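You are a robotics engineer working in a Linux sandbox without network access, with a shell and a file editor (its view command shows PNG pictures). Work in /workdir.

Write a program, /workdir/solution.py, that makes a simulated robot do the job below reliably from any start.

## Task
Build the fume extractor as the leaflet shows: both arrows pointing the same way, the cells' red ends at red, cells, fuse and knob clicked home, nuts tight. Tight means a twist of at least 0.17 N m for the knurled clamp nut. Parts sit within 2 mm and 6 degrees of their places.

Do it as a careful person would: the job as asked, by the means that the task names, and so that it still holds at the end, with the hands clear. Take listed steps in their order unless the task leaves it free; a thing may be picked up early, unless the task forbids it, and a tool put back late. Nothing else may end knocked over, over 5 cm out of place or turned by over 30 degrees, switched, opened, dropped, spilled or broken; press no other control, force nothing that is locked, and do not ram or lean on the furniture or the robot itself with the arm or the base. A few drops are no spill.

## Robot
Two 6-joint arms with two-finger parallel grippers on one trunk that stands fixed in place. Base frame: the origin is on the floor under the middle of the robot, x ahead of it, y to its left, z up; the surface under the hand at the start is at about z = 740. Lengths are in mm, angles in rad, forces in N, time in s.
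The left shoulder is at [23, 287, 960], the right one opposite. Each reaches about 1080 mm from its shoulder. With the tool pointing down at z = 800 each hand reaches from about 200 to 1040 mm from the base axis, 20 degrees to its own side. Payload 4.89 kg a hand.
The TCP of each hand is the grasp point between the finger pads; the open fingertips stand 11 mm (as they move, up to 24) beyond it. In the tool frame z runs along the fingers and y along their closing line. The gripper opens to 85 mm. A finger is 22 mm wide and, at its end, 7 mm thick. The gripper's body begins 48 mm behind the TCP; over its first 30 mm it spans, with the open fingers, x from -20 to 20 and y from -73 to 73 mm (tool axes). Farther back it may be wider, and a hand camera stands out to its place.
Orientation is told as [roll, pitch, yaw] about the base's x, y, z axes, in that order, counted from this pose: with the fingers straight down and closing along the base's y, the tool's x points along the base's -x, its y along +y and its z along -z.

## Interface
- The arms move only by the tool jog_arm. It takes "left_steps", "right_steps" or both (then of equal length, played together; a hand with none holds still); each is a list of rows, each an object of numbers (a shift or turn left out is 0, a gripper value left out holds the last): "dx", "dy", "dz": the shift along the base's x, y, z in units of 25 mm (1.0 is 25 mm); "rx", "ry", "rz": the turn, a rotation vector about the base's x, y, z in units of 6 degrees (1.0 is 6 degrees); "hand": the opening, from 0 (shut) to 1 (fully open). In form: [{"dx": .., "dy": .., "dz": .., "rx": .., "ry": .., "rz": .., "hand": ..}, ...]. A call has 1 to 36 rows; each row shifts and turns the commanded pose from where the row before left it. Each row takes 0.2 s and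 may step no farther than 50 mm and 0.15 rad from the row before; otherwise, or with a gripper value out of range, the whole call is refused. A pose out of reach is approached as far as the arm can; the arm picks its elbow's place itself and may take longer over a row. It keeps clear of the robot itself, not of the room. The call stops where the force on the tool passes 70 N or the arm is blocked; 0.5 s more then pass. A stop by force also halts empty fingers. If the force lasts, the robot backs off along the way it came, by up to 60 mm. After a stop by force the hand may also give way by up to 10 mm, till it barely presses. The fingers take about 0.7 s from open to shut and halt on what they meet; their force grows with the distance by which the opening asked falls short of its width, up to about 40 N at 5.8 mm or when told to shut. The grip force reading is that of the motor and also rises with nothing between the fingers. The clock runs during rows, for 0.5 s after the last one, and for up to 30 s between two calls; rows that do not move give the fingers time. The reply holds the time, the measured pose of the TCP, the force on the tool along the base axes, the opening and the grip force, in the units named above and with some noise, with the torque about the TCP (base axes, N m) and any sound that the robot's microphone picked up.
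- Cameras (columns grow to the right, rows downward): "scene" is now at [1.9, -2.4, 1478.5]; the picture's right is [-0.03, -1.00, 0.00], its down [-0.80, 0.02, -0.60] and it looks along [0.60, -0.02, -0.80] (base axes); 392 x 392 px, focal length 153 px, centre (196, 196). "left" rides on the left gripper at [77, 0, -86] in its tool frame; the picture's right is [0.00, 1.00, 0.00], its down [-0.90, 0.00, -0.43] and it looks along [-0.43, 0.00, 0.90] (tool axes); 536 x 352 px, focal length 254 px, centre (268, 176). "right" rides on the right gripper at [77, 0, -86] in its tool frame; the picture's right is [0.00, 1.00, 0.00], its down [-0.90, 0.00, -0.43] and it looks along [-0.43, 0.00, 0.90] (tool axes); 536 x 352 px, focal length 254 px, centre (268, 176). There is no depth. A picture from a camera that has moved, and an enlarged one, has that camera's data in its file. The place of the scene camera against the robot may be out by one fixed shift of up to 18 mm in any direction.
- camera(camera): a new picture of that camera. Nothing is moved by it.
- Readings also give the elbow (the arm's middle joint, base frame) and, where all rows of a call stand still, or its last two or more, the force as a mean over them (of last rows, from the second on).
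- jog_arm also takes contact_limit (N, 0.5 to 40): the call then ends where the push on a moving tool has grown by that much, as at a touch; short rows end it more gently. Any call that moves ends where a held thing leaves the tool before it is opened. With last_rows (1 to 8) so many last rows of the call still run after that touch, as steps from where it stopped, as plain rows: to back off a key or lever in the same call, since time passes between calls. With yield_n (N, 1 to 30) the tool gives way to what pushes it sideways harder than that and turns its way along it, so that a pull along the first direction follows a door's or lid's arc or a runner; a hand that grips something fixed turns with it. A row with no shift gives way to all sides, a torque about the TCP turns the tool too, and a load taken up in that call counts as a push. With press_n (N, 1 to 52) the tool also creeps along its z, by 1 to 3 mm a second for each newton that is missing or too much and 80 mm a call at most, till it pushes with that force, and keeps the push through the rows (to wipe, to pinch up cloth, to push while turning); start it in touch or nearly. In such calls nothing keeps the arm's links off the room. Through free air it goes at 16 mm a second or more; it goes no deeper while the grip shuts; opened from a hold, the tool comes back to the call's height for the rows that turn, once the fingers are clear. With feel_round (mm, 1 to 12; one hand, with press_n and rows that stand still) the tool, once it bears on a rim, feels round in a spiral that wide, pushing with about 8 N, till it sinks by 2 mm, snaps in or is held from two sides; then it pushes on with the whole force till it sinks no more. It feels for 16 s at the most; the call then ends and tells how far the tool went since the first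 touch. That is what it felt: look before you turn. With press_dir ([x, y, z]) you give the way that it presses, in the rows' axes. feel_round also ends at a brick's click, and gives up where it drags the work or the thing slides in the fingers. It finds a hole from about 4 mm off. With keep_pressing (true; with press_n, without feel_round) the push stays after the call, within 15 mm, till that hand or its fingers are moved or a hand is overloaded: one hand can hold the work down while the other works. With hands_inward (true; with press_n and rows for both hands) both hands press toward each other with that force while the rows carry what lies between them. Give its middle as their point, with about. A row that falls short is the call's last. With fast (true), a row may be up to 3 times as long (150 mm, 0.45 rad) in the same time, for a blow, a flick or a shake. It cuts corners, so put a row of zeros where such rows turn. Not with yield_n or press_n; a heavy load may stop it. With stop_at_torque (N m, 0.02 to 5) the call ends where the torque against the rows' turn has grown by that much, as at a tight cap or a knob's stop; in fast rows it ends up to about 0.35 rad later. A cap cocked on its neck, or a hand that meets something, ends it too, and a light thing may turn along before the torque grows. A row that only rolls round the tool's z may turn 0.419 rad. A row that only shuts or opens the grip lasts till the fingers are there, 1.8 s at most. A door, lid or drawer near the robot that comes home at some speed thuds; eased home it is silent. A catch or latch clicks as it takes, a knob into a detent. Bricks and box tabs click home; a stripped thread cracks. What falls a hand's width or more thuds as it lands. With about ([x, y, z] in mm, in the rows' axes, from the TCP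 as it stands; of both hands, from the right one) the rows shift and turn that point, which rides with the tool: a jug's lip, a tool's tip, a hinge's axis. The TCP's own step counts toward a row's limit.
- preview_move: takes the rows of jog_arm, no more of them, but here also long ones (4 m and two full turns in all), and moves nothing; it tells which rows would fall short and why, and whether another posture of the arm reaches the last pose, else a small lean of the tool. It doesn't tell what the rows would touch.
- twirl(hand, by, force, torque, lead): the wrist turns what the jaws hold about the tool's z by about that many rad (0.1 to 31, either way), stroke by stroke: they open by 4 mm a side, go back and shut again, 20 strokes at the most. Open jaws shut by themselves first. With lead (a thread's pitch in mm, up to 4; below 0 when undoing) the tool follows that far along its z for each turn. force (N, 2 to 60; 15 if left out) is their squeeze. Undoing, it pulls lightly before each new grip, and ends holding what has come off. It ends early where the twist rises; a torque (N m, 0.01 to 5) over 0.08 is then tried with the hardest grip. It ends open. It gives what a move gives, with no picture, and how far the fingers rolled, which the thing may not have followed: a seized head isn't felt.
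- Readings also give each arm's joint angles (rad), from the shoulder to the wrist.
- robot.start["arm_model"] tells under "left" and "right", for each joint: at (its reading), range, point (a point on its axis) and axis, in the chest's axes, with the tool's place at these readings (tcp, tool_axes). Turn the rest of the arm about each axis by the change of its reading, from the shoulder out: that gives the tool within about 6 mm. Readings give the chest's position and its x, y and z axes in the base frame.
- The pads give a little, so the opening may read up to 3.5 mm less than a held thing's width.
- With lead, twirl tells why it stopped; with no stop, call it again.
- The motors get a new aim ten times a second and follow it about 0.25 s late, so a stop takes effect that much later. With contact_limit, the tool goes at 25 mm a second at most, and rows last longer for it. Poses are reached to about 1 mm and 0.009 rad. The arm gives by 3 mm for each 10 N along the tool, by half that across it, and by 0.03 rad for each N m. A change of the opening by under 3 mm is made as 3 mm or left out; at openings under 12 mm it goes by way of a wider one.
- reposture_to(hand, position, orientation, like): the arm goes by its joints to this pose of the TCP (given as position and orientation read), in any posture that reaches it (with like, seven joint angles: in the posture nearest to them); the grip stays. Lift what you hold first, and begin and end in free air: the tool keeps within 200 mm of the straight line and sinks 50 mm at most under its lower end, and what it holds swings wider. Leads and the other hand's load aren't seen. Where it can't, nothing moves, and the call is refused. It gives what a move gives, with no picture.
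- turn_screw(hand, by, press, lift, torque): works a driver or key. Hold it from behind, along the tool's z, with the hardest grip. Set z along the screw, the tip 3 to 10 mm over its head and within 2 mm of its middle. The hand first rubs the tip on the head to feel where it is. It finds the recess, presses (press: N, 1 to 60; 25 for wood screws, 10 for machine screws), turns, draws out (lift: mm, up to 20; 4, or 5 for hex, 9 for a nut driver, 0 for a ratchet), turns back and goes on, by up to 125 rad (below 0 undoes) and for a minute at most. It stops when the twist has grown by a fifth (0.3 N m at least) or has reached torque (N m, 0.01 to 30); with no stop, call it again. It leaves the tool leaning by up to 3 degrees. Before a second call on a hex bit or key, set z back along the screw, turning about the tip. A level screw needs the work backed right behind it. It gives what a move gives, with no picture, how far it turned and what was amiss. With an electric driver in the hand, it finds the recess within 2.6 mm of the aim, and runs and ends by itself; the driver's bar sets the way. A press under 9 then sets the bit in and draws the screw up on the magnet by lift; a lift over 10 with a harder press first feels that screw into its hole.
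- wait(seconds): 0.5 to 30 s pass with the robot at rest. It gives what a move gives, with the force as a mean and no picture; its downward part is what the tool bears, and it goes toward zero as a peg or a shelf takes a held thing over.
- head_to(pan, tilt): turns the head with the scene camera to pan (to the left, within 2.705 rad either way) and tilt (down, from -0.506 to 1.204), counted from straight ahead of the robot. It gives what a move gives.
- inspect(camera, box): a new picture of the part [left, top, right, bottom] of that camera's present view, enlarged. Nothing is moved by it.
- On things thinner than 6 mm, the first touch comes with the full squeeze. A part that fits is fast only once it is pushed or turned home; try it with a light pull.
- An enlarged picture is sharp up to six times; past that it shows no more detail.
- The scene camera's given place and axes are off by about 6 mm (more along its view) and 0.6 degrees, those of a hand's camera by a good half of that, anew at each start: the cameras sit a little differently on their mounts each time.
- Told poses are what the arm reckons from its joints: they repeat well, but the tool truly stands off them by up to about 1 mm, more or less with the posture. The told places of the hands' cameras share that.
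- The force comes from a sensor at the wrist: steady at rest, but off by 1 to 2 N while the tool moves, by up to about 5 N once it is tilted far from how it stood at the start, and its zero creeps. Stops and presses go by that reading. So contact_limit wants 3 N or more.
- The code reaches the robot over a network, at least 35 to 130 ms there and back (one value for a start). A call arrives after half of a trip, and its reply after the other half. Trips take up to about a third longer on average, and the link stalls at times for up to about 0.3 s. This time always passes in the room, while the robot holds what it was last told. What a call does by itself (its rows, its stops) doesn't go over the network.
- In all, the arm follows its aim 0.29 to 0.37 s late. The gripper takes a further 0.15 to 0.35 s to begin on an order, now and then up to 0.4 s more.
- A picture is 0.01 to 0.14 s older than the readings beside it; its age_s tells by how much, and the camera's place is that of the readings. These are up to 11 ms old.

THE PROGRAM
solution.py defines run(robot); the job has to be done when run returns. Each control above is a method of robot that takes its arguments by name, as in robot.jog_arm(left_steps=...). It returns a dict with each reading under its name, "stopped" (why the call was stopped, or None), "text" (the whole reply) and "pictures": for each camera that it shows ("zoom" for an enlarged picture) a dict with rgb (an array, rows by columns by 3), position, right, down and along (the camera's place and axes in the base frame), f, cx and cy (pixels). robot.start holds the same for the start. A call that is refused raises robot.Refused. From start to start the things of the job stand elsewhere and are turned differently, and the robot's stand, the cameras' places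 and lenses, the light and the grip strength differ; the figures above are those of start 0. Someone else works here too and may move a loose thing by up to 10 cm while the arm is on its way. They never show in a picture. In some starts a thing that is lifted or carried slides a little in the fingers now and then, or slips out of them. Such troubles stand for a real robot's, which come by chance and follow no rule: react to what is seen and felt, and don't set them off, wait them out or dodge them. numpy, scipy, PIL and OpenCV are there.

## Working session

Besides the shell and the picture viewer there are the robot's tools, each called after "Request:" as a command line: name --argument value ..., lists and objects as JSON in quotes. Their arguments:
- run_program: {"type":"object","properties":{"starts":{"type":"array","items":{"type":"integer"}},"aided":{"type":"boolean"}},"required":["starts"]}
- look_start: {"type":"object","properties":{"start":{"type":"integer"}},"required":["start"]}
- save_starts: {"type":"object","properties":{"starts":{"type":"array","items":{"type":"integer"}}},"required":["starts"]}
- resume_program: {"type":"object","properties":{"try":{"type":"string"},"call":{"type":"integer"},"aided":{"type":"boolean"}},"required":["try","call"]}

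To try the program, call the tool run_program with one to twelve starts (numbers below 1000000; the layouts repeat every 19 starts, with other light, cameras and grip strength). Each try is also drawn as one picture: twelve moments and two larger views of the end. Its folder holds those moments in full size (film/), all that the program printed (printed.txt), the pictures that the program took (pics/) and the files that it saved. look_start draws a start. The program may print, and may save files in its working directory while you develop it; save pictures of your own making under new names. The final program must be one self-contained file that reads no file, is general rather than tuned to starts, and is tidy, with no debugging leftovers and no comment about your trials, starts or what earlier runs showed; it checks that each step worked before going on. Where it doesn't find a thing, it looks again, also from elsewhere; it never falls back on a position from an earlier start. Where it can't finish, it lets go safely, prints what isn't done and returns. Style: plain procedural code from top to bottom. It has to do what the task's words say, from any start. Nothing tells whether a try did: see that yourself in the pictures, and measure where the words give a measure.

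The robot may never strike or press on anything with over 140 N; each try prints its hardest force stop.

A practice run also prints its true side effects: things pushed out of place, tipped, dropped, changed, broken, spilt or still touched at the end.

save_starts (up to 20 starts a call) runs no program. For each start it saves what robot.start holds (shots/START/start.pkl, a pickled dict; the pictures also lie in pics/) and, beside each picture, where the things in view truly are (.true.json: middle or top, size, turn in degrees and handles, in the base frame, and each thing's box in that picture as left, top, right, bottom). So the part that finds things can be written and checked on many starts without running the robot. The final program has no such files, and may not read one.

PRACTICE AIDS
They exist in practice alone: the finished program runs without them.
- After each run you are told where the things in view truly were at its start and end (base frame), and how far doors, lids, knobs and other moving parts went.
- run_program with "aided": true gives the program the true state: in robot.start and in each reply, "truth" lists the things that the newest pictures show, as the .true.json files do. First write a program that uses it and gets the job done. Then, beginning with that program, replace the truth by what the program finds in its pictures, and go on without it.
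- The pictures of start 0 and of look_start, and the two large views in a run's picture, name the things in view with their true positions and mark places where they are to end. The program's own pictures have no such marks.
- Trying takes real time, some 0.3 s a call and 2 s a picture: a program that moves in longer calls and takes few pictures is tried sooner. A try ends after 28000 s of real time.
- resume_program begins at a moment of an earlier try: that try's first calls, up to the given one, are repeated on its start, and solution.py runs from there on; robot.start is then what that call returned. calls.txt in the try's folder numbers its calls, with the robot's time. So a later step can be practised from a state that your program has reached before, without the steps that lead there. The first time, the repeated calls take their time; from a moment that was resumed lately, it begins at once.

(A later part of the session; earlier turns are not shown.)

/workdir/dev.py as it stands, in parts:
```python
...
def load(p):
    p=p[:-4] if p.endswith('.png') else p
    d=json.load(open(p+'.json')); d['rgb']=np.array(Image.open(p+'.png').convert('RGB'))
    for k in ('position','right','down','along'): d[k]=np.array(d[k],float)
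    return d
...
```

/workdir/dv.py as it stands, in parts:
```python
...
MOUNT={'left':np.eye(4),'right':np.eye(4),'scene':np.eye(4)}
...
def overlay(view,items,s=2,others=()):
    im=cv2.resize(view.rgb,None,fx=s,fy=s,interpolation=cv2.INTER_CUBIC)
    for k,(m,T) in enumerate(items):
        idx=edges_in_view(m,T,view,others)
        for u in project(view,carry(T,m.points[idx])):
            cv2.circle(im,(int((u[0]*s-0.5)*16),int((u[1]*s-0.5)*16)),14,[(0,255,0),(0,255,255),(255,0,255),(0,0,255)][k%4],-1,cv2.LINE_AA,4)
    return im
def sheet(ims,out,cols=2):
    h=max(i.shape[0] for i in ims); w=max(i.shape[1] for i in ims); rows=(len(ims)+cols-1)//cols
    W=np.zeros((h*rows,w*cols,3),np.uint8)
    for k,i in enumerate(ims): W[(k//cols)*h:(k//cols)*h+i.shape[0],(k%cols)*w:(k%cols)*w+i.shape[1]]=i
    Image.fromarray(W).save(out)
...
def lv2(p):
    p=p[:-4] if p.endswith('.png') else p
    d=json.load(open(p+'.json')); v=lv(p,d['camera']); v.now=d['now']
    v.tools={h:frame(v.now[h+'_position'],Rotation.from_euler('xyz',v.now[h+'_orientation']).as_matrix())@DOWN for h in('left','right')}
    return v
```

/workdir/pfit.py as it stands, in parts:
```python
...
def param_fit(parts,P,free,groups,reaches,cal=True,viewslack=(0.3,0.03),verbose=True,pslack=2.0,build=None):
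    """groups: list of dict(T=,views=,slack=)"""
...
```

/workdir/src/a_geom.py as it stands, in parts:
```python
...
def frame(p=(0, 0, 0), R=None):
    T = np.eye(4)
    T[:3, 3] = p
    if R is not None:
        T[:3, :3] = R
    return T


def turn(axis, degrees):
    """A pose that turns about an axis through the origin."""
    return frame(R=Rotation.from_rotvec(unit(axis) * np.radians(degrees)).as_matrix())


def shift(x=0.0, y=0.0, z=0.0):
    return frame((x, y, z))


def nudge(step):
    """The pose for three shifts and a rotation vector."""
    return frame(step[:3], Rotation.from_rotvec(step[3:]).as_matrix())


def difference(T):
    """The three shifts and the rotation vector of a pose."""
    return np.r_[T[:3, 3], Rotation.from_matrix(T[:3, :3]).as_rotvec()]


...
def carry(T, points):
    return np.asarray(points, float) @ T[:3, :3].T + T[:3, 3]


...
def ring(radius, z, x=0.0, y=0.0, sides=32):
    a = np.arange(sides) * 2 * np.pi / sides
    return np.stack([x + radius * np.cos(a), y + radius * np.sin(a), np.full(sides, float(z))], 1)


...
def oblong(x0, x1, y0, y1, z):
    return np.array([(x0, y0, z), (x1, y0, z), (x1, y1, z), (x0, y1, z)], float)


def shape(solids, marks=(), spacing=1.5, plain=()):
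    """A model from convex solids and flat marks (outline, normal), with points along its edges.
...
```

```bash
cd /workdir && cat > mfit2.py <<'EOF'
from pfit import *
import pickle, hfit
np.set_printoptions(suppress=True,linewidth=200)
P0,M0,T0=pickle.load(open('h0.pkl','rb'))
cal=pickle.load(open('cal9.pkl','rb'))
for k,(x,y),M in ((0,(623,-55),M0['left']),(1,(723,45),nudge(np.array([-2,-2,-3.7,0,0,0.005])))):
    MOUNT['left']=M
    vs=[lv2(f) for f in sorted(glob.glob(f'runs/009_start{k}/housing_*.png'))]
    g=dict(T=shift(x,y,750),views=vs,slack=[1,1,1,.3,.3,.3])
    param_fit(hfit.parts,P0,[],[g],(3,3,2,2,1,1,.6,.6),viewslack=(.1,.01))
    cal[k]=(MOUNT['left'].copy(),g['T'])
pickle.dump(cal,open('cal9.pkl','wb'))
EOF
python3 mfit2.py | grep -v "^ *\[\[* *-*[01]\.[0-9 ]"
cat > mfit3.py <<'EOF'
from pfit import *
import pickle
np.set_printoptions(suppress=True,linewidth=200)
cal=pickle.load(open('cal9.pkl','rb'))
def views(k,pat):
    vs=[lv2(f) for f in sorted(glob.glob(f'runs/009_start{k}/{pat}_*.png'))]
    for v in vs: v.told=v.told@cal[k][0]
    return vs
def lay(c): return np.asarray(c)[:,[0,2,1]]
def rounded(a,b,r,z):
    return np.array([(sx*(a-r+r*np.cos(q)),sy*(b-r+r*np.sin(q)),z) for sx in(-1,1) for sy in(-1,1) for q in np.radians([0,22.5,45,67.5,90])])
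def fuse(P):
    p=SimpleNamespace(**P)
    return [box(-p.t,p.t,-p.l,p.l,p.zb,p.zt)]+[box(-p.b,p.b,s*p.c-p.w,s*p.c+p.w,p.z0,p.zb) for s in(-1,1)],[]
def knob(P):
    p=SimpleNamespace(**P)
    return [np.r_[rod(p.r,0,p.h-p.c),ring(p.r-p.c,p.h)]],[(ring(p.hole,0,sides=16),-Z)]
def nut(P):
    p=SimpleNamespace(**P)
    return [rod(p.r,p.hb,p.h,sides=12),rod(p.rb,0,p.hb)],[(ring(p.hole,0,sides=16),-Z),(ring(p.hole2,p.h,sides=16),Z)]
def cell(P):
    p=SimpleNamespace(**P)
    return [lay(rod(p.r,-p.l,p.red)),lay(rod(p.r,p.red,p.l))],[(lay(ring(p.neg,p.l)),Y),(lay(ring(p.pos,p.pz,sides=16)),-Y)]
def cover(P):
    p=SimpleNamespace(**P)
    return [np.r_[rounded(p.a,p.b,p.r,p.z0),rounded(p.a,p.b,p.r,4)],box(-p.ha,p.ha,-p.hb,p.hb,4,p.hz)],[(ring(p.hole,4,s*p.hx,s*p.hy,16),Z) for s in(-1,1)]
def fan(P):
    p=SimpleNamespace(**P)
    ar=np.array([(p.sw,p.tail),(p.sw,p.neck),(p.hw,p.neck),(0,p.tip),(-p.hw,p.neck),(-p.sw,p.neck),(-p.sw,p.tail)])
    M=[]
    for k in range(4):
        R=turn(Y,90*k); M.append((carry(R,np.c_[ar,np.full(7,p.s)]),R[:3,2]))
    M+=[(lay(ring(p.bore,s*p.t)),s*Y) for s in(-1,1)]+[(lay(ring(p.label,-p.t)),-Y)]
    return [lay(np.r_[rounded(p.s,p.s,p.r,-p.t),rounded(p.s,p.s,p.r,p.t)])],M
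def plate(P):
    p=SimpleNamespace(**P)
    return [box(-p.s,p.s,-p.t,p.t,-p.s,p.s)],[(lay(oblong(-p.i,p.i,-p.i,p.i,s*p.t)),s*Y) for s in(-1,1)]
def guard(P):
    p=SimpleNamespace(**P)
    return [box(-p.s,p.s,-p.t,p.t,-p.s,p.s)],[(lay(ring(p.i,s*p.t)),s*Y) for s in(-1,1)]
def best(m,cands,vs):
    rs=[fit(m,T,vs,[3,3,3,4,4,4]) for T in cands]; print([round(r.support,2) for r in rs]); return max(rs,key=lambda r:r.support).T
def do(name,fn,P,sets,free=None,n=4):
    print('==',name); build=lambda P:shape(*fn(P),spacing=0.8 if name in('fuse','knob','nut') else 1.5)
    m=build(P); G=[]
    for k,pat,cands in sets:
        vs=views(k,pat); G.append(dict(T=best(m,cands,vs),views=vs,slack=[3,3,3,5,5,5]))
    import io,contextlib
    b=io.StringIO()
    with contextlib.redirect_stdout(b): P=param_fit(fn,P,free or list(P),G,(1.5,1.5,1,1,.7,.5,.5,.4,.4),cal=False,viewslack=(0.15,.01),build=build)
    L=b.getvalue().split('\n'); print('\n'.join([str([e[1] for e in eval(L[0])])]+L[1:2]+L[4:4+len(G)]))
    m=build(P); return [overlay(v,[(m,g['T'])],1) for g in G for v in g['views'][::3]][:n]
ims=[]
ims+=do('fuse',fuse,dict(t=2.5,l=9.5,zb=6.5,zt=19,b=.4,c=4.6,w=2.6,z0=0),[(k,pat,[shift(*c)@turn(Z,y+a)@turn(Y,90)@shift(z=-9.5) for a in(90,-90)]) for k,pat,c,y in((6,'fuse3',(413,78,742.5),36),(1,'fuse4',(525,-46,742.5),-100))],['t','l','zt','b','c','w','z0'])
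ims+=do('knob',knob,dict(r=10,h=16,c=.6,hole=3.2),[(6,'knob4',[shift(456,-56,750)@turn(Z,-67+a)@turn(Y,90)@shift(z=-8) for a in(0,90,180,-90)]),(0,'knob13',[shift(450,-111,740)])])
ims+=do('nut',nut,dict(r=12,hb=6,h=16,rb=6,hole=2.7,hole2=2.7),[(0,'nut9',[shift(458,-212,751.6)@turn(Z,-76+a)@turn(Y,90)@turn(Z,15)@shift(z=-8) for a in(0,90,180,-90)]),(0,'nut11',[shift(411,-266,740)@turn(Z,175+a) for a in(0,15)])])
ims+=do('cell',cell,dict(r=9.1,l=32.3,red=-23,neg=6.5,pos=3.5,pz=-32.8),[(1,'cell3',[shift(625,-122,759)@turn(Z,-169+a) for a in(90,-90)]),(0,'cell8',[shift(585,-215,763)])])
ims+=do('cover',cover,dict(a=47.5,b=71.5,r=5,z0=0,ha=6,hb=20,hz=26,hole=3.3,hx=39.4,hy=57.9),[(1,'cover1',[shift(789,-115,758)@turn(Z,90)]),(0,'cover7',[shift(665,-228,770)@turn(Z,6)@turn(ax,s*8)@shift(z=-13) for ax in(X,Y) for s in(-1,1)])])
ims+=do('fan',fan,dict(s=30,t=12.5,r=1.5,sw=1.7,tail=10,neck=-1,hw=5.3,tip=-10.5,bore=28,label=10),[(6,'fan1',[shift(593,205,780)@turn(Z,90)]),(10,'fan1',[shift(735,360,753)@turn(X,90)])])
ims+=do('dust',plate,dict(s=30,t=3,i=26),[(0,'filter2',[shift(645,105,780)@turn(Z,90)])],n=1)
ims+=do('pleat',plate,dict(s=30,t=7,i=26),[(0,'filter3',[shift(735,105,780)@turn(Z,90)])],n=1)
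ims+=do('carbon',plate,dict(s=30,t=5,i=26),[(0,'filter4',[shift(499,105,780)@turn(Z,90)])],n=1)
ims+=do('guard',guard,dict(s=30,t=1.5,i=27),[(0,'guard1',[shift(543,105,780)@turn(Z,90)])],n=1)
sheet(ims,'pics/a.png',4)
EOF
time python3 mfit3.py
```

```text
[('housing_0', 0.76), ('housing_1', 0.74), ('housing_2', 0.76), ('housing_3', 0.71), ('housing_4', 0.74), ('housing_5', 0.76)]
{}
left [ 3.6188 -0.5034 -4.1125 -0.0006  0.0029  0.0003]
right [0. 0. 0. 0. 0. 0.]
[622.7739 -54.7945 750.3139  -0.0001   0.0009  -0.0002]
[('housing_0', 0.72), ('housing_1', 0.7), ('housing_2', 0.71), ('housing_3', 0.68), ('housing_4', 0.7), ('housing_5', 0.76)]
{}
left [-1.9439 -0.8229 -5.4856 -0.001  -0.001   0.0071]
right [0. 0. 0. 0. 0. 0.]
[722.3124  44.7224 751.5133   0.0006  -0.0005   0.0001]
== fuse
[0.33, 0.74]
[0.34, 0.79]
[0.9, 0.89, 0.88, 0.93, 0.88, 0.83, 0.97, 0.91, 0.9, 0.91, 0.88, 0.95, 0.87]
{'t': 2.11, 'l': 9.3, 'zt': 18.49, 'b': 0.08, 'c': 4.59, 'w': 2.62, 'z0': -0.15}
[408.1062  85.8174 742.1313   0.7393   1.4398  -0.7448]
[533.6291 -47.6848 743.3292  -2.1499   0.1805   2.1197]
== knob
[0.32, 0.6, 0.31, 0.7]
[0.66]
[0.69, 0.71, 0.82, 0.89, 0.73, 0.76, 0.87, 0.72, 0.76, 0.77, 0.78, 0.79, 0.82, 0.79]
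{'r': 9.75, 'h': 15.71, 'c': 0.48, 'hole': 3.15}
[462.9264 -51.8382 749.0823   1.84     0.5056  -1.9345]
[ 450.1984 -110.8587  739.6148   -0.0019    0.0101    0.0136]
== nut
[0.24, 0.24, 0.22, 0.74]
[0.87, 0.82]
[0.83, 0.74, 0.88, 0.92, 0.85, 0.81, 0.92, 0.84, 0.93, 0.87, 0.93, 0.93, 0.94, 0.97]
{'r': 11.99, 'hb': 5.97, 'h': 15.98, 'rb': 6.48, 'hole': 2.74, 'hole2': 2.82}
[ 465.7609 -209.486   751.0076    1.9582   -0.1341   -1.8687]
[ 411.2511 -265.7469  739.8522    0.0007    0.0005    3.0613]
== cell
[0.71, 0.58]
[0.7]
[0.85, 0.84, 0.79, 0.8, 0.85, 0.86, 0.78, 0.84, 0.8, 0.82, 0.87, 0.82, 0.81, 0.79]
{'r': 9.26, 'l': 31.84, 'red': -22.32, 'neg': 6.84, 'pos': 3.91, 'pz': -33.27}
[ 625.4023 -122.2317  759.7387   -0.0032   -0.0056   -1.3719]
[ 585.6601 -213.9717  762.7573   -0.0012    0.011     0.0001]
== cover
[0.61]
[0.29, 0.63, 0.31, 0.63]
[0.71, 0.75, 0.69, 0.74, 0.86, 0.67, 0.71, 0.76, 0.74, 0.75]
{'a': 47.43, 'b': 71.42, 'r': 5.15, 'z0': 0.09, 'ha': 5.79, 'hb': 19.29, 'hz': 24.58, 'hole': 2.68, 'hx': 39.48, 'hy': 57.89}
[ 788.5837 -115.2754  758.7923   -0.0008   -0.0015    1.5713]
[ 663.1826 -227.8038  756.9796    0.0085    0.1377    0.1081]
== fan
[0.7]
[0.78]
[0.82, 0.88, 0.95, 0.85, 0.82, 0.79, 0.82, 0.89, 0.97, 0.92, 0.88, 0.92, 0.91]
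{'s': 29.93, 't': 12.44, 'r': 2.33, 'sw': 1.81, 'tail': 10.6, 'neck': -1.95, 'hw': 5.55, 'tip': -10.8, 'bore': 27.84, 'label': 10.96}
[593.5488 205.0733 779.7842  -0.0001  -0.0006   1.5713]
[735.7188 360.3607 752.8092   1.5965   0.0053   0.0038]
== dust
[0.8]
[0.8, 0.83, 0.85]
{'s': 29.89, 't': 2.89, 'i': 26.1}
[645.1934 105.2014 779.4317  -0.0009  -0.0006   1.5712]
== pleat
[0.78]
[0.78, 0.81]
{'s': 29.8, 't': 7.08, 'i': 25.99}
[735.0588 105.4491 778.9717   0.0205   0.0052   1.5752]
== carbon
[0.77]
[0.87, 0.82, 0.84]
{'s': 29.89, 't': 4.88, 'i': 25.96}
[499.3564 105.3553 779.6514  -0.0005  -0.0005   1.5706]
== guard
[0.77]
[0.79, 0.8, 0.78]
{'s': 29.92, 't': 1.57, 'i': 26.94}
[543.3875 105.1866 779.5499   0.0013   0.0004   1.571 ]
real	0m15.452s
user	0m21.056s
sys	0m0.106s
```

View /workdir/pics/a.png

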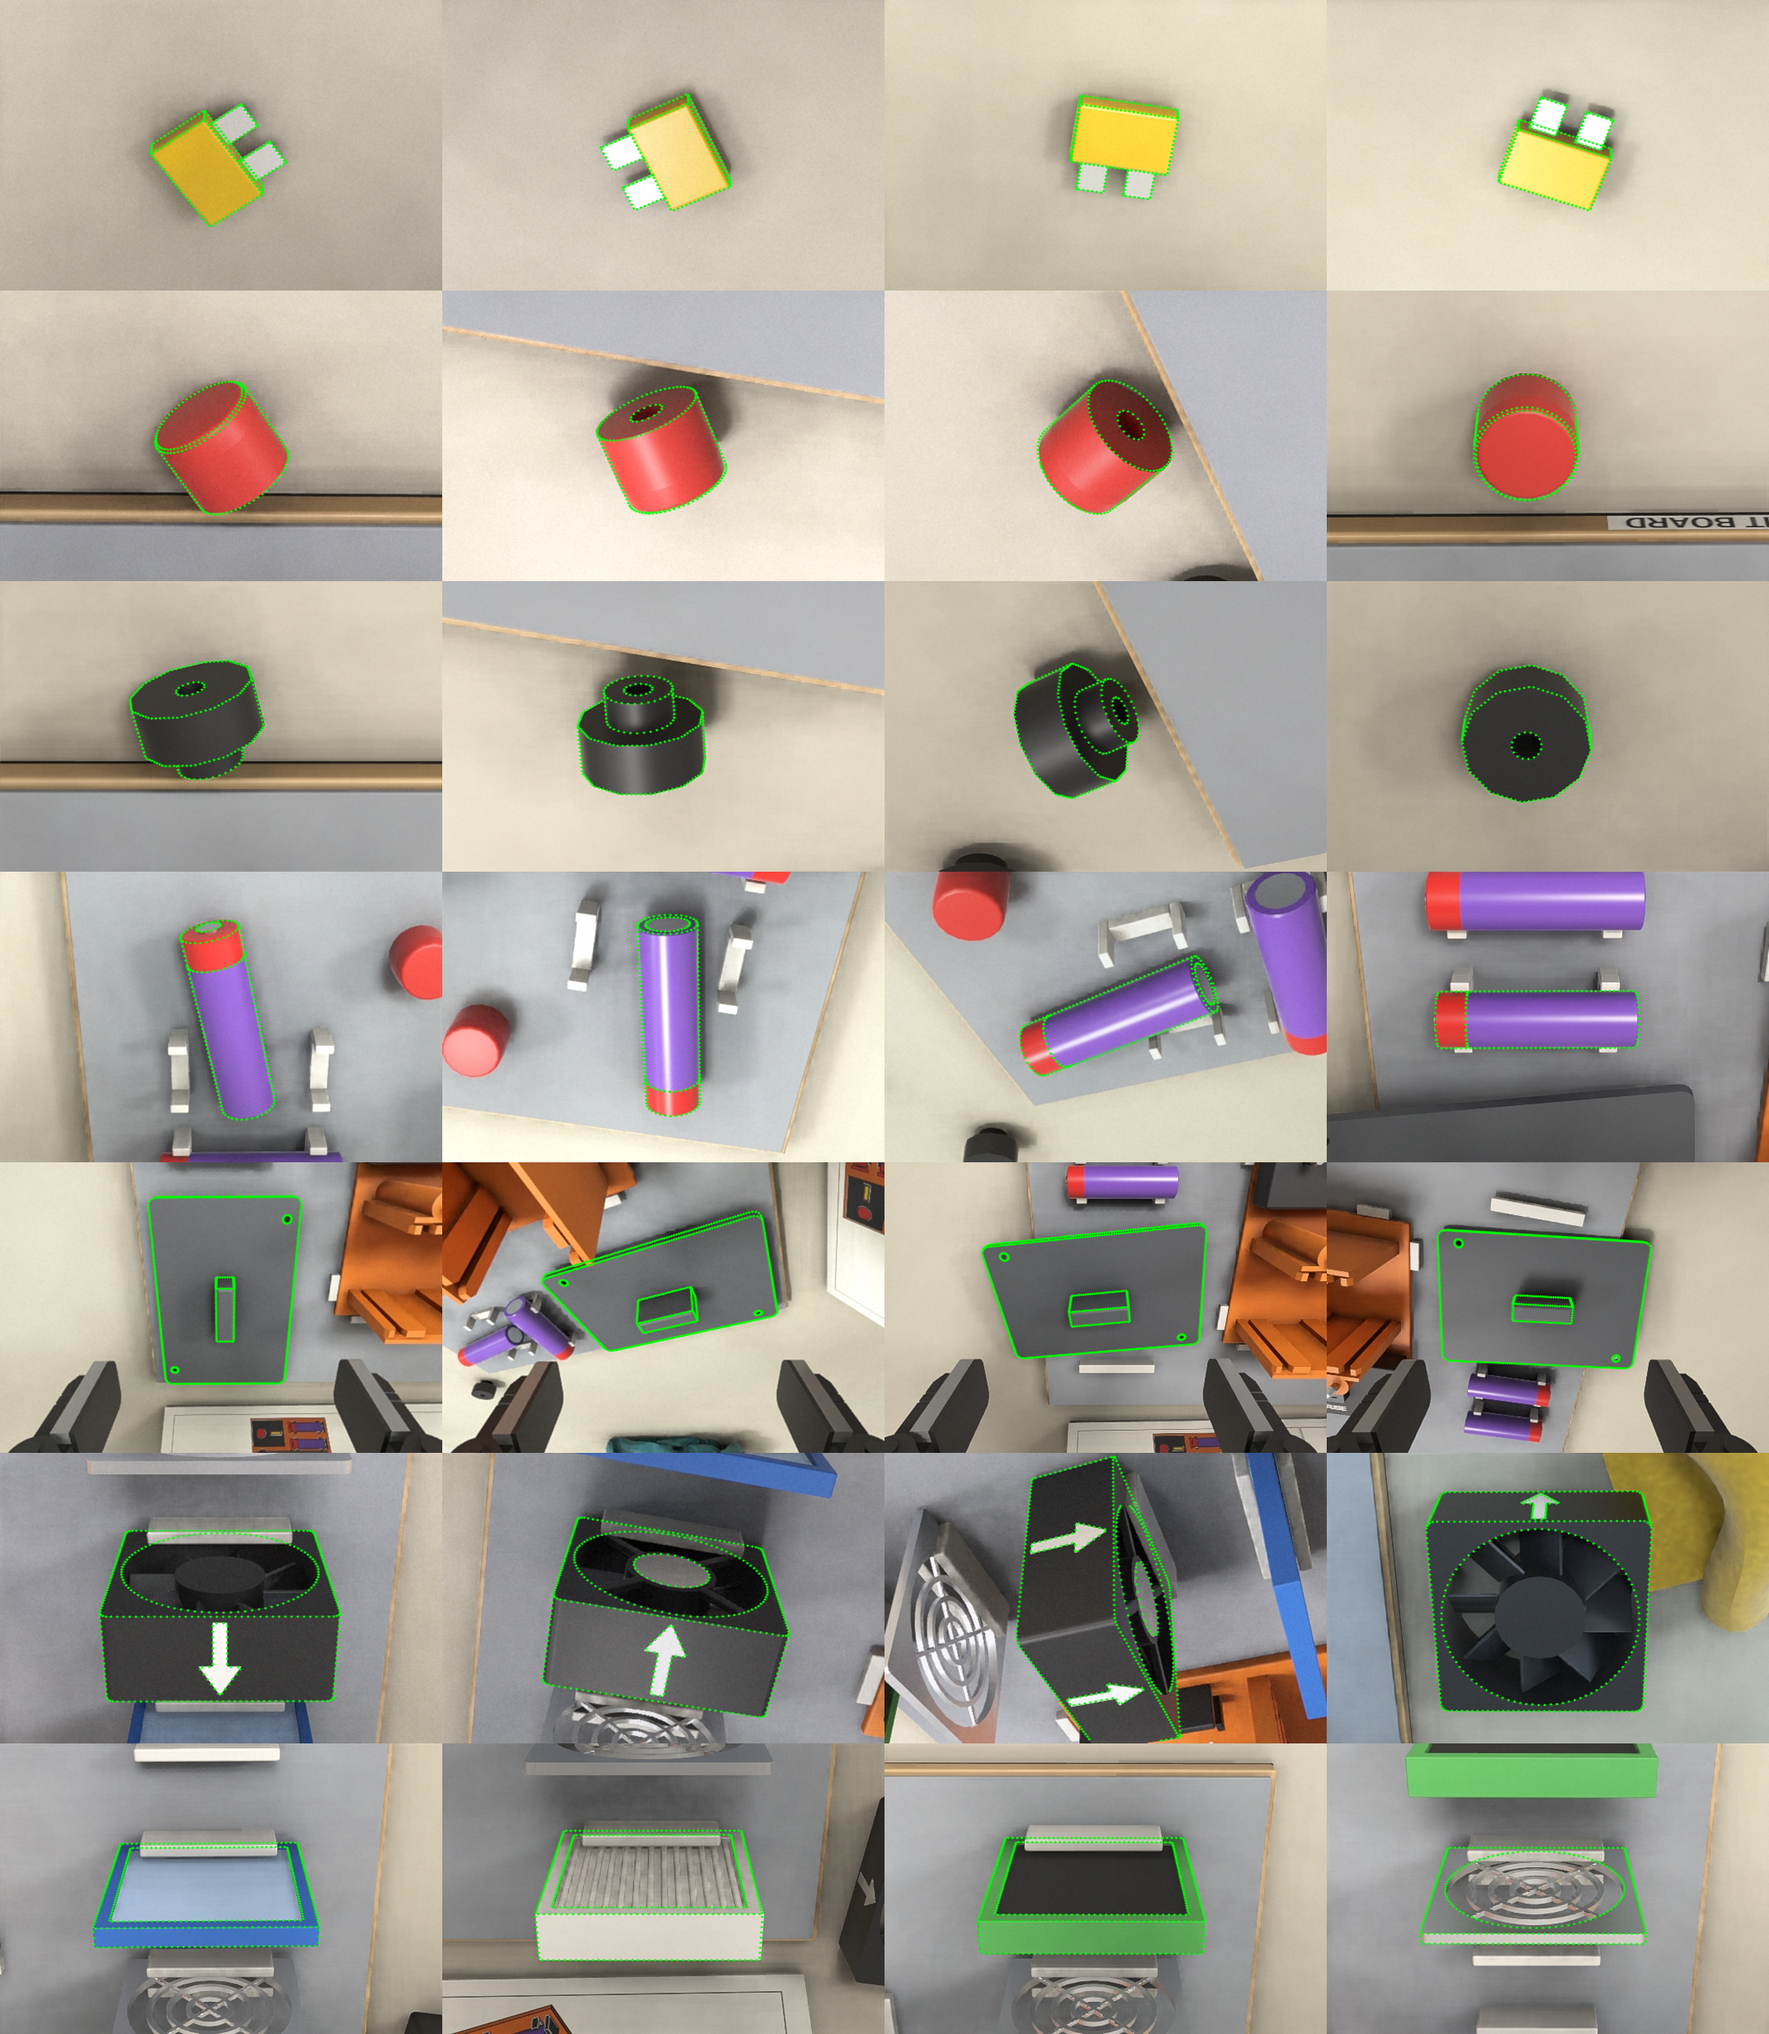

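```bash
cd /workdir && python3 t2.py | tail -26; python3 - <<'EOF'
import cv2,numpy as np
a=cv2.imread('/workdir/pics/a.png'); b=cv2.imread('/workdir/pics/b.png'); print(a.shape,b.shape)
EOF
```

```text
 [ 76.5936   0.7974 -86.0783  -0.3479  -0.3491   1.5434]
 [ 76.6004  -0.3078 -85.9     -0.3488  -0.3492   1.5421]]
left 85.0 [ 0.06  0.35 -0.68] 0.62 [0.99 0.69 0.98]
left 85.0 [ 0.26  0.78 -0.85] 0.56 [1.17 0.69 1.12]
left 60.5 [-0.69  0.57 -0.7 ] 0.62 [0.7  0.33 0.77]
left 60.5 [-0.49  0.47 -1.23] 0.58 [0.98 0.35 0.97]
left 40.2 [-0.3   0.09 -0.23] 0.53 [1.21 0.45 1.28]
left 40.2 [-0.35  0.6  -0.24] 0.52 [1.14 0.25 1.26]
left 20.3 [-0.27  0.09 -0.2 ] 0.44 [1.27 0.29 1.32]
left 20.3 [-0.32  0.13 -0.26] 0.26 [1.23 0.25 1.34]
left 4.5 [-0.42  0.52 -0.16] 0.4 [1.26 0.14 1.38]
left 4.5 [-0.35 -0.34 -0.24] 0.56 [1.25 0.08 1.35]
left 0.0 [-0.4   0.98 -0.26] 0.59 [1.28 0.11 1.37]
left 0.0 [-0.39 -0.01 -0.28] 0.41 [1.27 0.12 1.38]
right 85.0 [ 0.72  0.24 -0.57] 0.71 [0.96 0.49 0.76]
right 85.0 [ 1.04  0.01 -0.42] 0.67 [0.93 0.62 0.91]
right 59.8 [-0.09 -0.19 -0.48] 0.58 [0.88 0.37 0.91]
right 59.8 [0.31 0.67 0.18] 0.54 [0.89 0.45 1.01]
right 39.9 [-0.07 -0.13 -0.28] 0.57 [1.07 0.29 1.43]
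right 39.9 [-0.13  0.28  0.43] 0.55 [0.92 0.28 1.23]
right 19.9 [-0.21 -0.09  0.18] 0.46 [0.96 0.15 1.31]
right 19.9 [0.23 0.21 0.33] 0.48 [0.81 0.15 1.08]
right 4.5 [-0.06  0.1  -0.1 ] 0.35 [0.98 0.1  1.43]
right 4.5 [-0.1   0.06 -0.02] 0.41 [0.98 0.1  1.5 ]
right 0.0 [-0.1   0.12 -0.12] 0.51 [1.02 0.09 1.52]
right 0.0 [ 0.23 -0.32  0.18] 0.54 [1.31 0.09 1.48]
(1408, 2144, 3) (1000, 1920, 3)
```

View /workdir/pics/a.png

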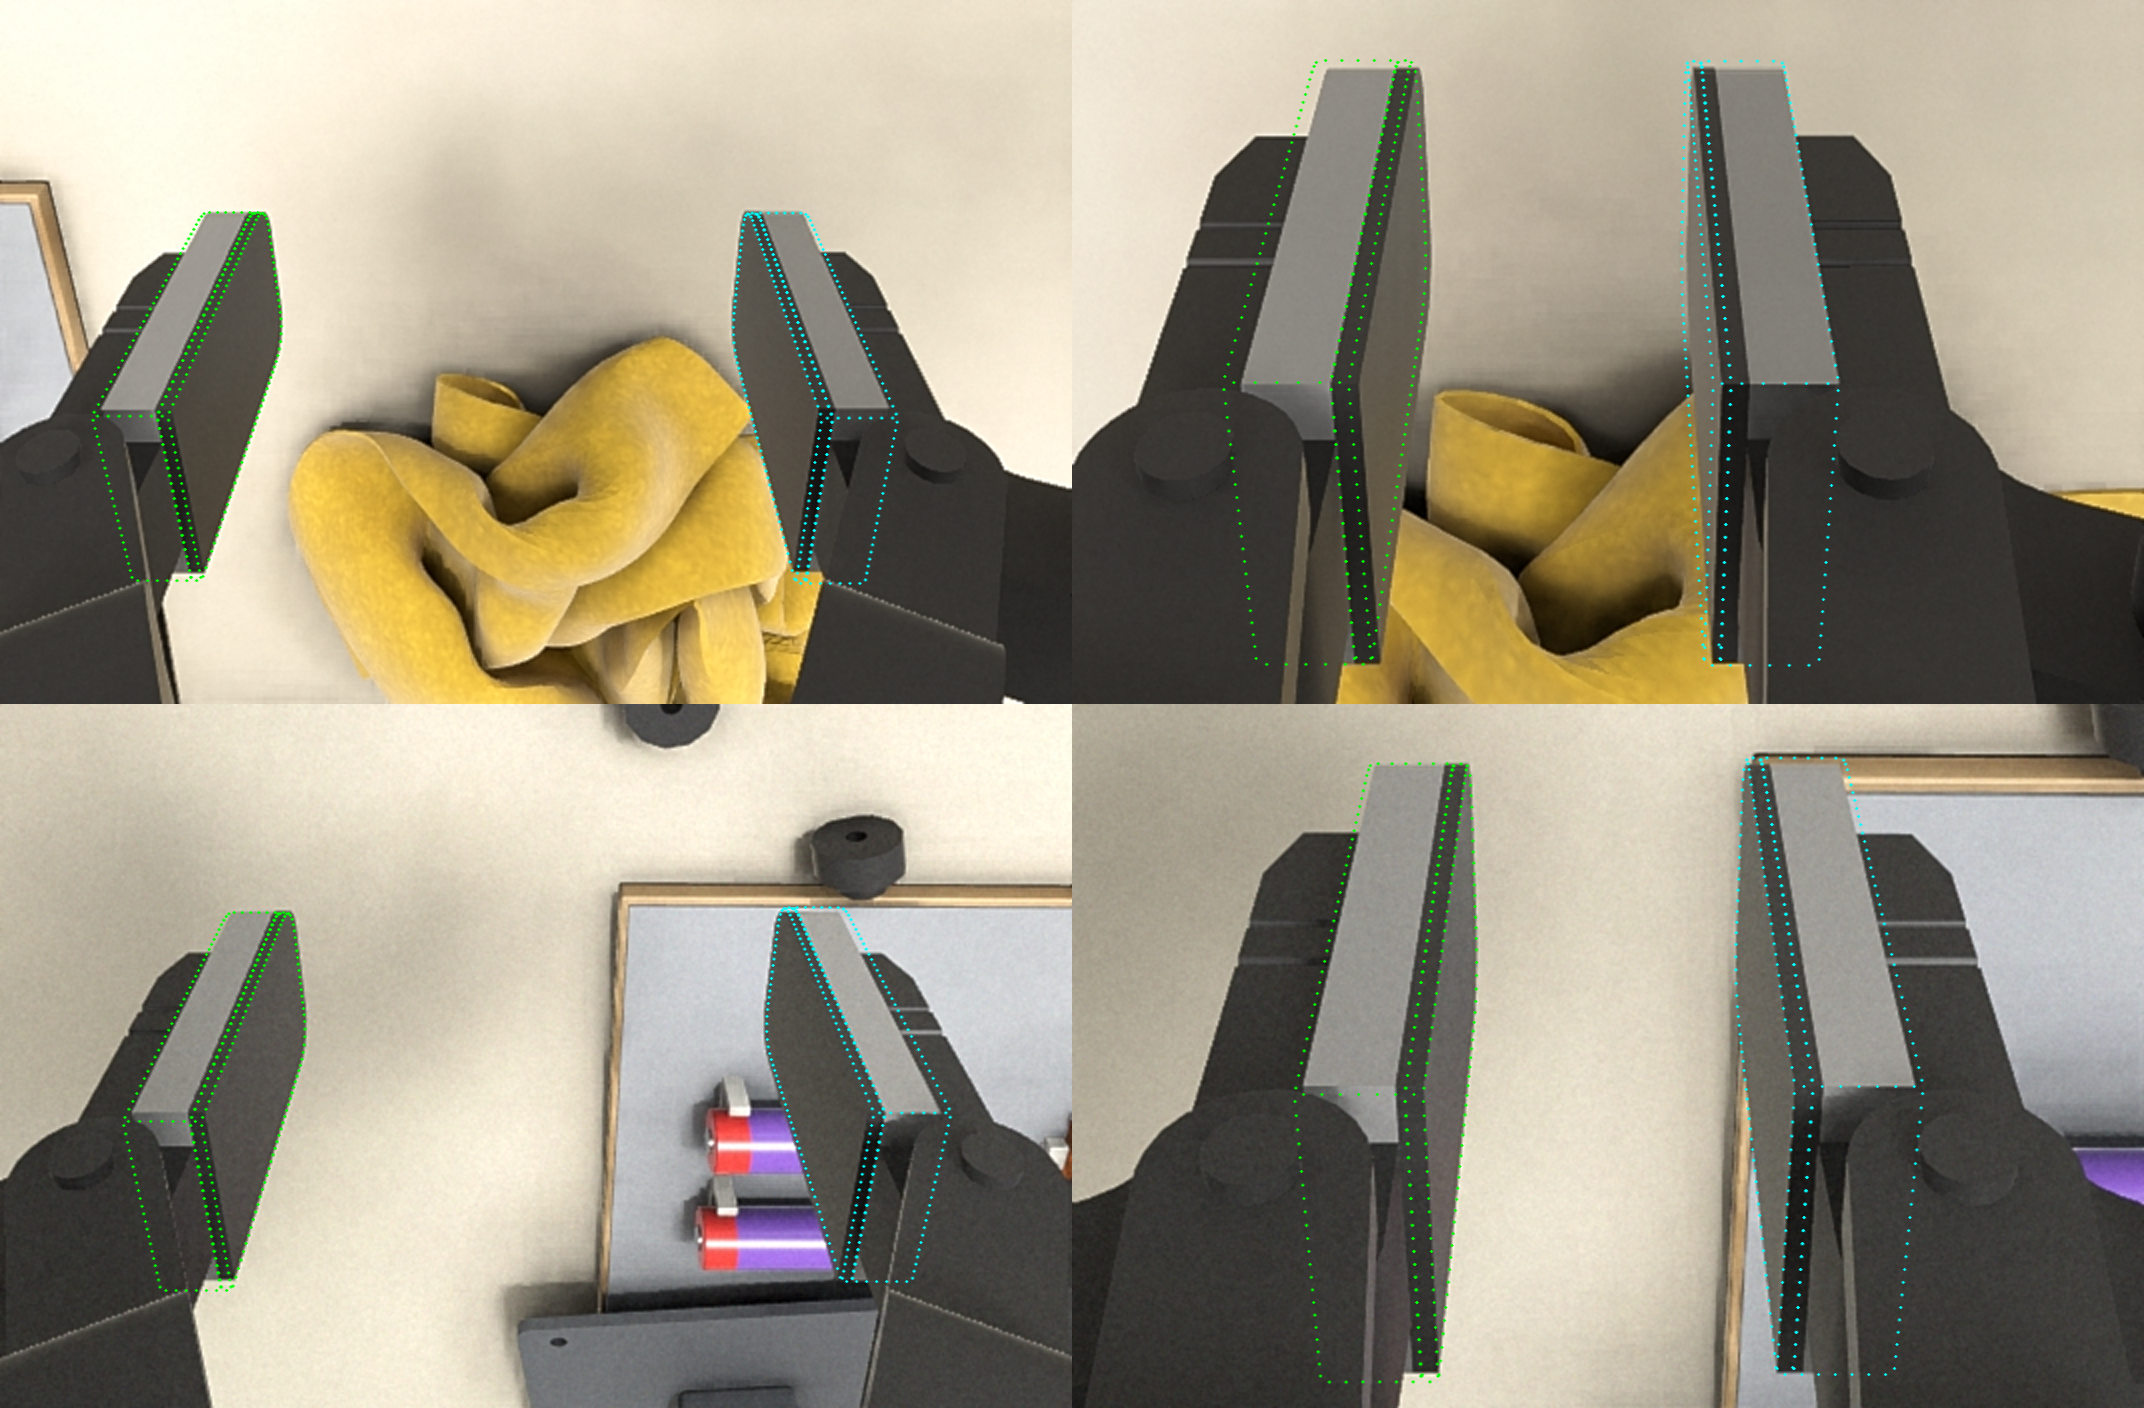

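View /workdir/pics/b.png

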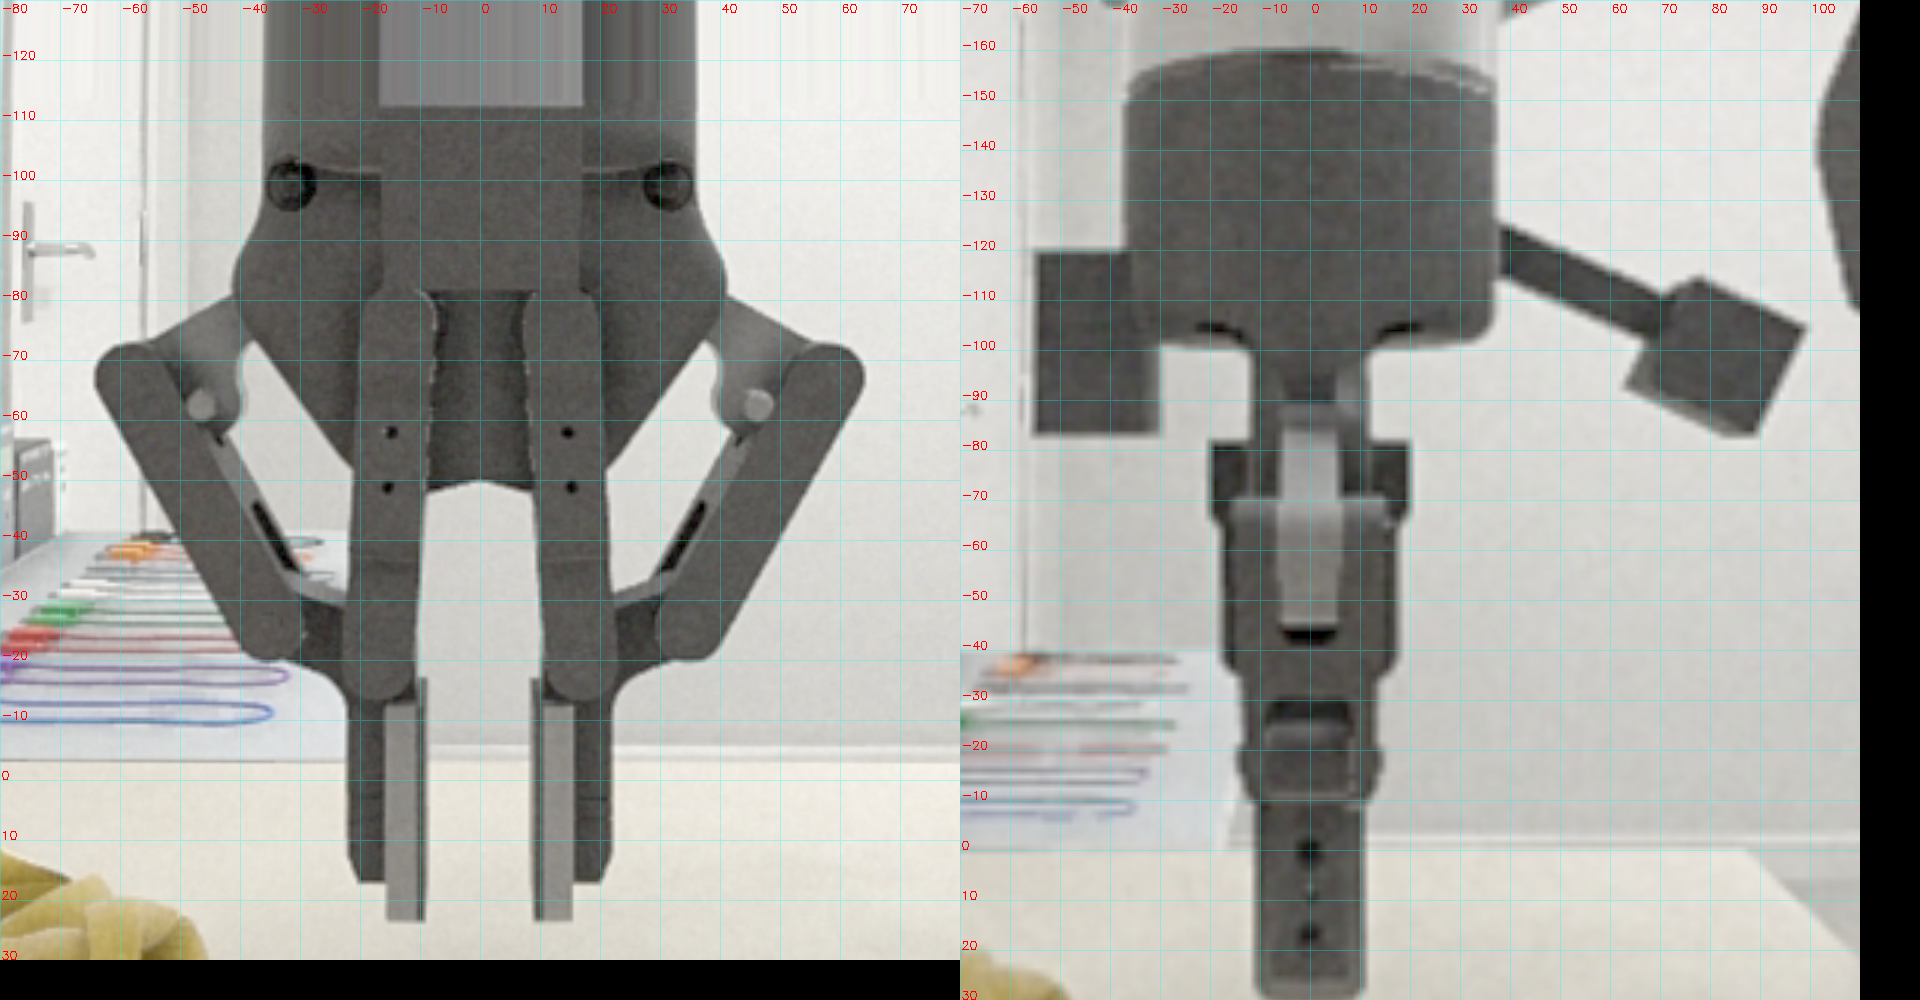

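```bash
cd /workdir && cat > mfit4.py <<'EOF'
from pfit import *
import pickle,io,contextlib
np.set_printoptions(suppress=True,linewidth=200)
cal=pickle.load(open('cal9.pkl','rb'))
def views(k,*pats):
    vs=[lv2(f) for pat in pats for f in sorted(glob.glob(f'runs/009_start{k}/{pat}.png'))]
    for v in vs: v.told=v.told@cal[k][0]
    return vs
def bb(x,y,a,b,h,z=0): return box(x-a,x+a,y-b,y+b,z,h)
def rack(P):
    p=SimpleNamespace(**P)
    return [bb(x+s*(t/2+p.gap+p.t),160,p.t,p.l,p.h) for x,t in((-124,10),(-80,3),(-30,25),(22,6),(66,3),(112,14)) for s in(-1,1)],[]
def cradle(P):
    p=SimpleNamespace(**P)
    return [b for x in(-78,) for s in(-1,1) for b in [bb(x,-160+s*p.d,p.i,p.w,p.f)]+[bb(x+q*(p.i+p.t),-160+s*p.d,p.t,p.w,p.h) for q in(-1,1)]],[]
def stand(P):
    p=SimpleNamespace(**P); return [bb(-124,-40,p.a,p.b,p.h)],[]
def rests(P):
    p=SimpleNamespace(**P); return [bb(66+p.d,-160,p.a,p.b,p.h)],[]
def board(P):
    p=SimpleNamespace(**P); return [box(p.x0,p.x1,-p.y,p.y,-10,0)],[]
def stops(P):
    p=SimpleNamespace(**P); return [bb(s*p.x,q*p.y,p.a,p.b,p.h) for s in(-1,1) for q in(-1,1)]+[bb(s*p.x2,q*p.y2,p.b,p.a,p.h) for s in(-1,1) for q in(-1,1)],[]
def do(name,fn,P,k,pats):
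    vs=views(k,*pats); G=[dict(T=cal[k][1],views=vs,slack=[.2,.2,.2,.01,.01,.01])]
    b=io.StringIO()
    with contextlib.redirect_stdout(b): P=param_fit(fn,P,list(P),G,(3,3,2,2,1.5,1.5,1,1,.7,.5),cal=False,viewslack=(0.15,.01),pslack=4)
    L=b.getvalue().split('\n'); print(name,[e[1] for e in eval(L[0])],L[1])
    m=shape(*fn(P)); return [overlay(v,[(m,G[0]['T'])],1) for v in (vs[0],vs[-1])]
ims=do('rack',rack,dict(gap=.5,t=2,l=20,h=12),0,['guard*','filter*'])
ims+=do('cradle',cradle,dict(d=22,i=9.7,w=3,f=4,t=1.5,h=14),1,['cell*'])
ims+=do('stand',stand,dict(a=6,b=13,h=8),0,['fuse*'])
ims+=do('rests',rests,dict(d=50,a=4,b=30,h=8),0,['cover7_[0123]'])
ims+=do('board',board,dict(x0=-152,x1=148,y=220),0,['cover*','nut*','filter*'])
ims+=do('stops',stops,dict(x=84,y=50,a=3,b=10,h=6,x2=52,y2=82),0,['housing*'])
sheet(ims,'pics/a.png',4)
# pads
P0,M,T=pickle.load(open('h0.pkl','rb')); MOUNT.update(M)
def tip(w): return 11+np.sqrt(57.5**2-(37-(85.4-w)/2)**2)-44
def pads(P,w):
    p=SimpleNamespace(**P); z=tip(w)+p.dz; out=[]
    for k in(-1,1):
        for a,b,L in((w/2+p.dw,w/2+p.s,p.L),(w/2+p.s,w/2+p.t,p.L)):
            o=[(-p.hw,z-L),(p.hw,z-L)]+[(sx*(p.hw-p.r+p.r*np.cos(q)),z-p.r+p.r*np.sin(q)) for sx in(-1,1) for q in np.radians([0,30,60,90])]
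            out.append(np.array([(x,k*y,zz) for x,zz in o for y in(a,b)]))
    return out,[]
CAM=frame((76.6,0.3,-86.2),Rotation.from_matrix(np.array([[0,1,0],[-0.9028,0,-0.43],[-0.43,0,0.9028]]).T).as_matrix())
for h in('left','right'):
  allv=[lv2(f) for f in sorted(glob.glob(f'runs/006_start0/h_{h}_*.png'))]; D=np.array([difference(inv(CAM)@inv(v.tools[h])@v.told) for v in allv]); print(D.mean(0).round(4),D.std(0).round(4))
  for w in (85,60,40):
    v=lv2(f'runs/006_start0/fz_{h}_{w}'); ww=v.now[h+'_opening']
    G=[dict(T=v.told@inv(CAM),views=[v],slack=[.3,.3,.01,.001,.001,.001])]
    P=dict(dz=0,dw=0,s=1.3,t=6.5,L=37.5,hw=11,r=4)
    b=io.StringIO()
    with contextlib.redirect_stdout(b): P=param_fit(None,P,['dz','dw','s','t','L','r'],G,(1,1,.7,.5,.4,.3),cal=False,viewslack=(0.001,.0001),build=lambda P:shape(*pads(P,ww),spacing=.7))
    L=b.getvalue().split('\n'); print(h,ww,[e[1] for e in eval(L[0])],L[1],difference(inv(v.told@inv(CAM))@G[0]['T'])[:3].round(2))
EOF
time python3 mfit4.py
```

```text
rack [0.56, 0.67, 0.64, 0.7, 0.63, 0.68, 0.61, 0.63, 0.56, 0.56, 0.56] {'gap': 0.7, 't': 1.91, 'l': 21.78, 'h': 13.01}
cradle [0.83, 0.85, 0.84, 0.79, 0.76, 0.78, 0.67] {'d': 24.01, 'i': 9.63, 'w': 2.96, 'f': 3.26, 't': 1.43, 'h': 12.88}
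stand [0.74, 0.74, 0.91, 0.78, 0.68, 0.8, 0.72] {'a': 6.05, 'b': 13.03, 'h': 7.73}
rests [0.38, 0.09, 0.19, 0.24] {'d': 49.61, 'a': 4.29, 'b': 29.23, 'h': 6.23}
board [0.44, 0.24, 0.38, 0.21, 0.38, 0.44, 0.77, 0.78, 0.94, 0.81, 0.51, 0.71, 0.49, 0.82, 0.94, 0.77, 0.67, 0.57, 0.88, 0.85, 0.95, 0.21] {'x0': -151.26, 'x1': 146.91, 'y': 219.21}
stops [0.36, 0.36, 0.35, 0.29, 0.33, 0.3] {'x': 83.58, 'y': 50.74, 'a': 2.82, 'b': 9.67, 'h': 4.39, 'x2': 52.43, 'y2': 81.33}
[-0.3062  0.0281 -0.1945 -0.0002 -0.0003  0.0008] [0.4987 0.2622 0.1529 0.0006 0.001  0.0006]
left 85.0 [0.82] {'dz': -0.26, 'dw': 0.07, 's': 1.55, 't': 6.6, 'L': 37.36, 'r': 5.02} [-0.04  0.46  0.  ]
left 60.5 [0.9] {'dz': -0.19, 'dw': -0.17, 's': 1.34, 't': 6.39, 'L': 37.26, 'r': 5.08} [-0.05  0.47 -0.  ]
left 40.2 [0.9] {'dz': -0.29, 'dw': 0.01, 's': 1.52, 't': 6.57, 'L': 37.24, 'r': 5.11} [-0.04  0.48  0.  ]
[-0.1147 -0.3645  0.065  -0.0006 -0.0006  0.0006] [0.4278 0.4159 0.1836 0.0009 0.0005 0.0007]
right 85.0 [0.98] {'dz': 0.03, 'dw': 0.05, 's': 1.56, 't': 6.62, 'L': 37.34, 'r': 4.95} [-0.04  0.33 -0.  ]
right 59.8 [0.87] {'dz': -0.04, 'dw': 0.16, 's': 1.67, 't': 6.74, 'L': 37.31, 'r': 5.11} [-0.02  0.33  0.  ]
right 39.9 [0.9] {'dz': -0.04, 'dw': 0.13, 's': 1.65, 't': 6.72, 'L': 37.26, 'r': 4.98} [-0.01  0.33 -0.  ]
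real	0m13.479s
user	0m17.099s
sys	0m0.195s
```

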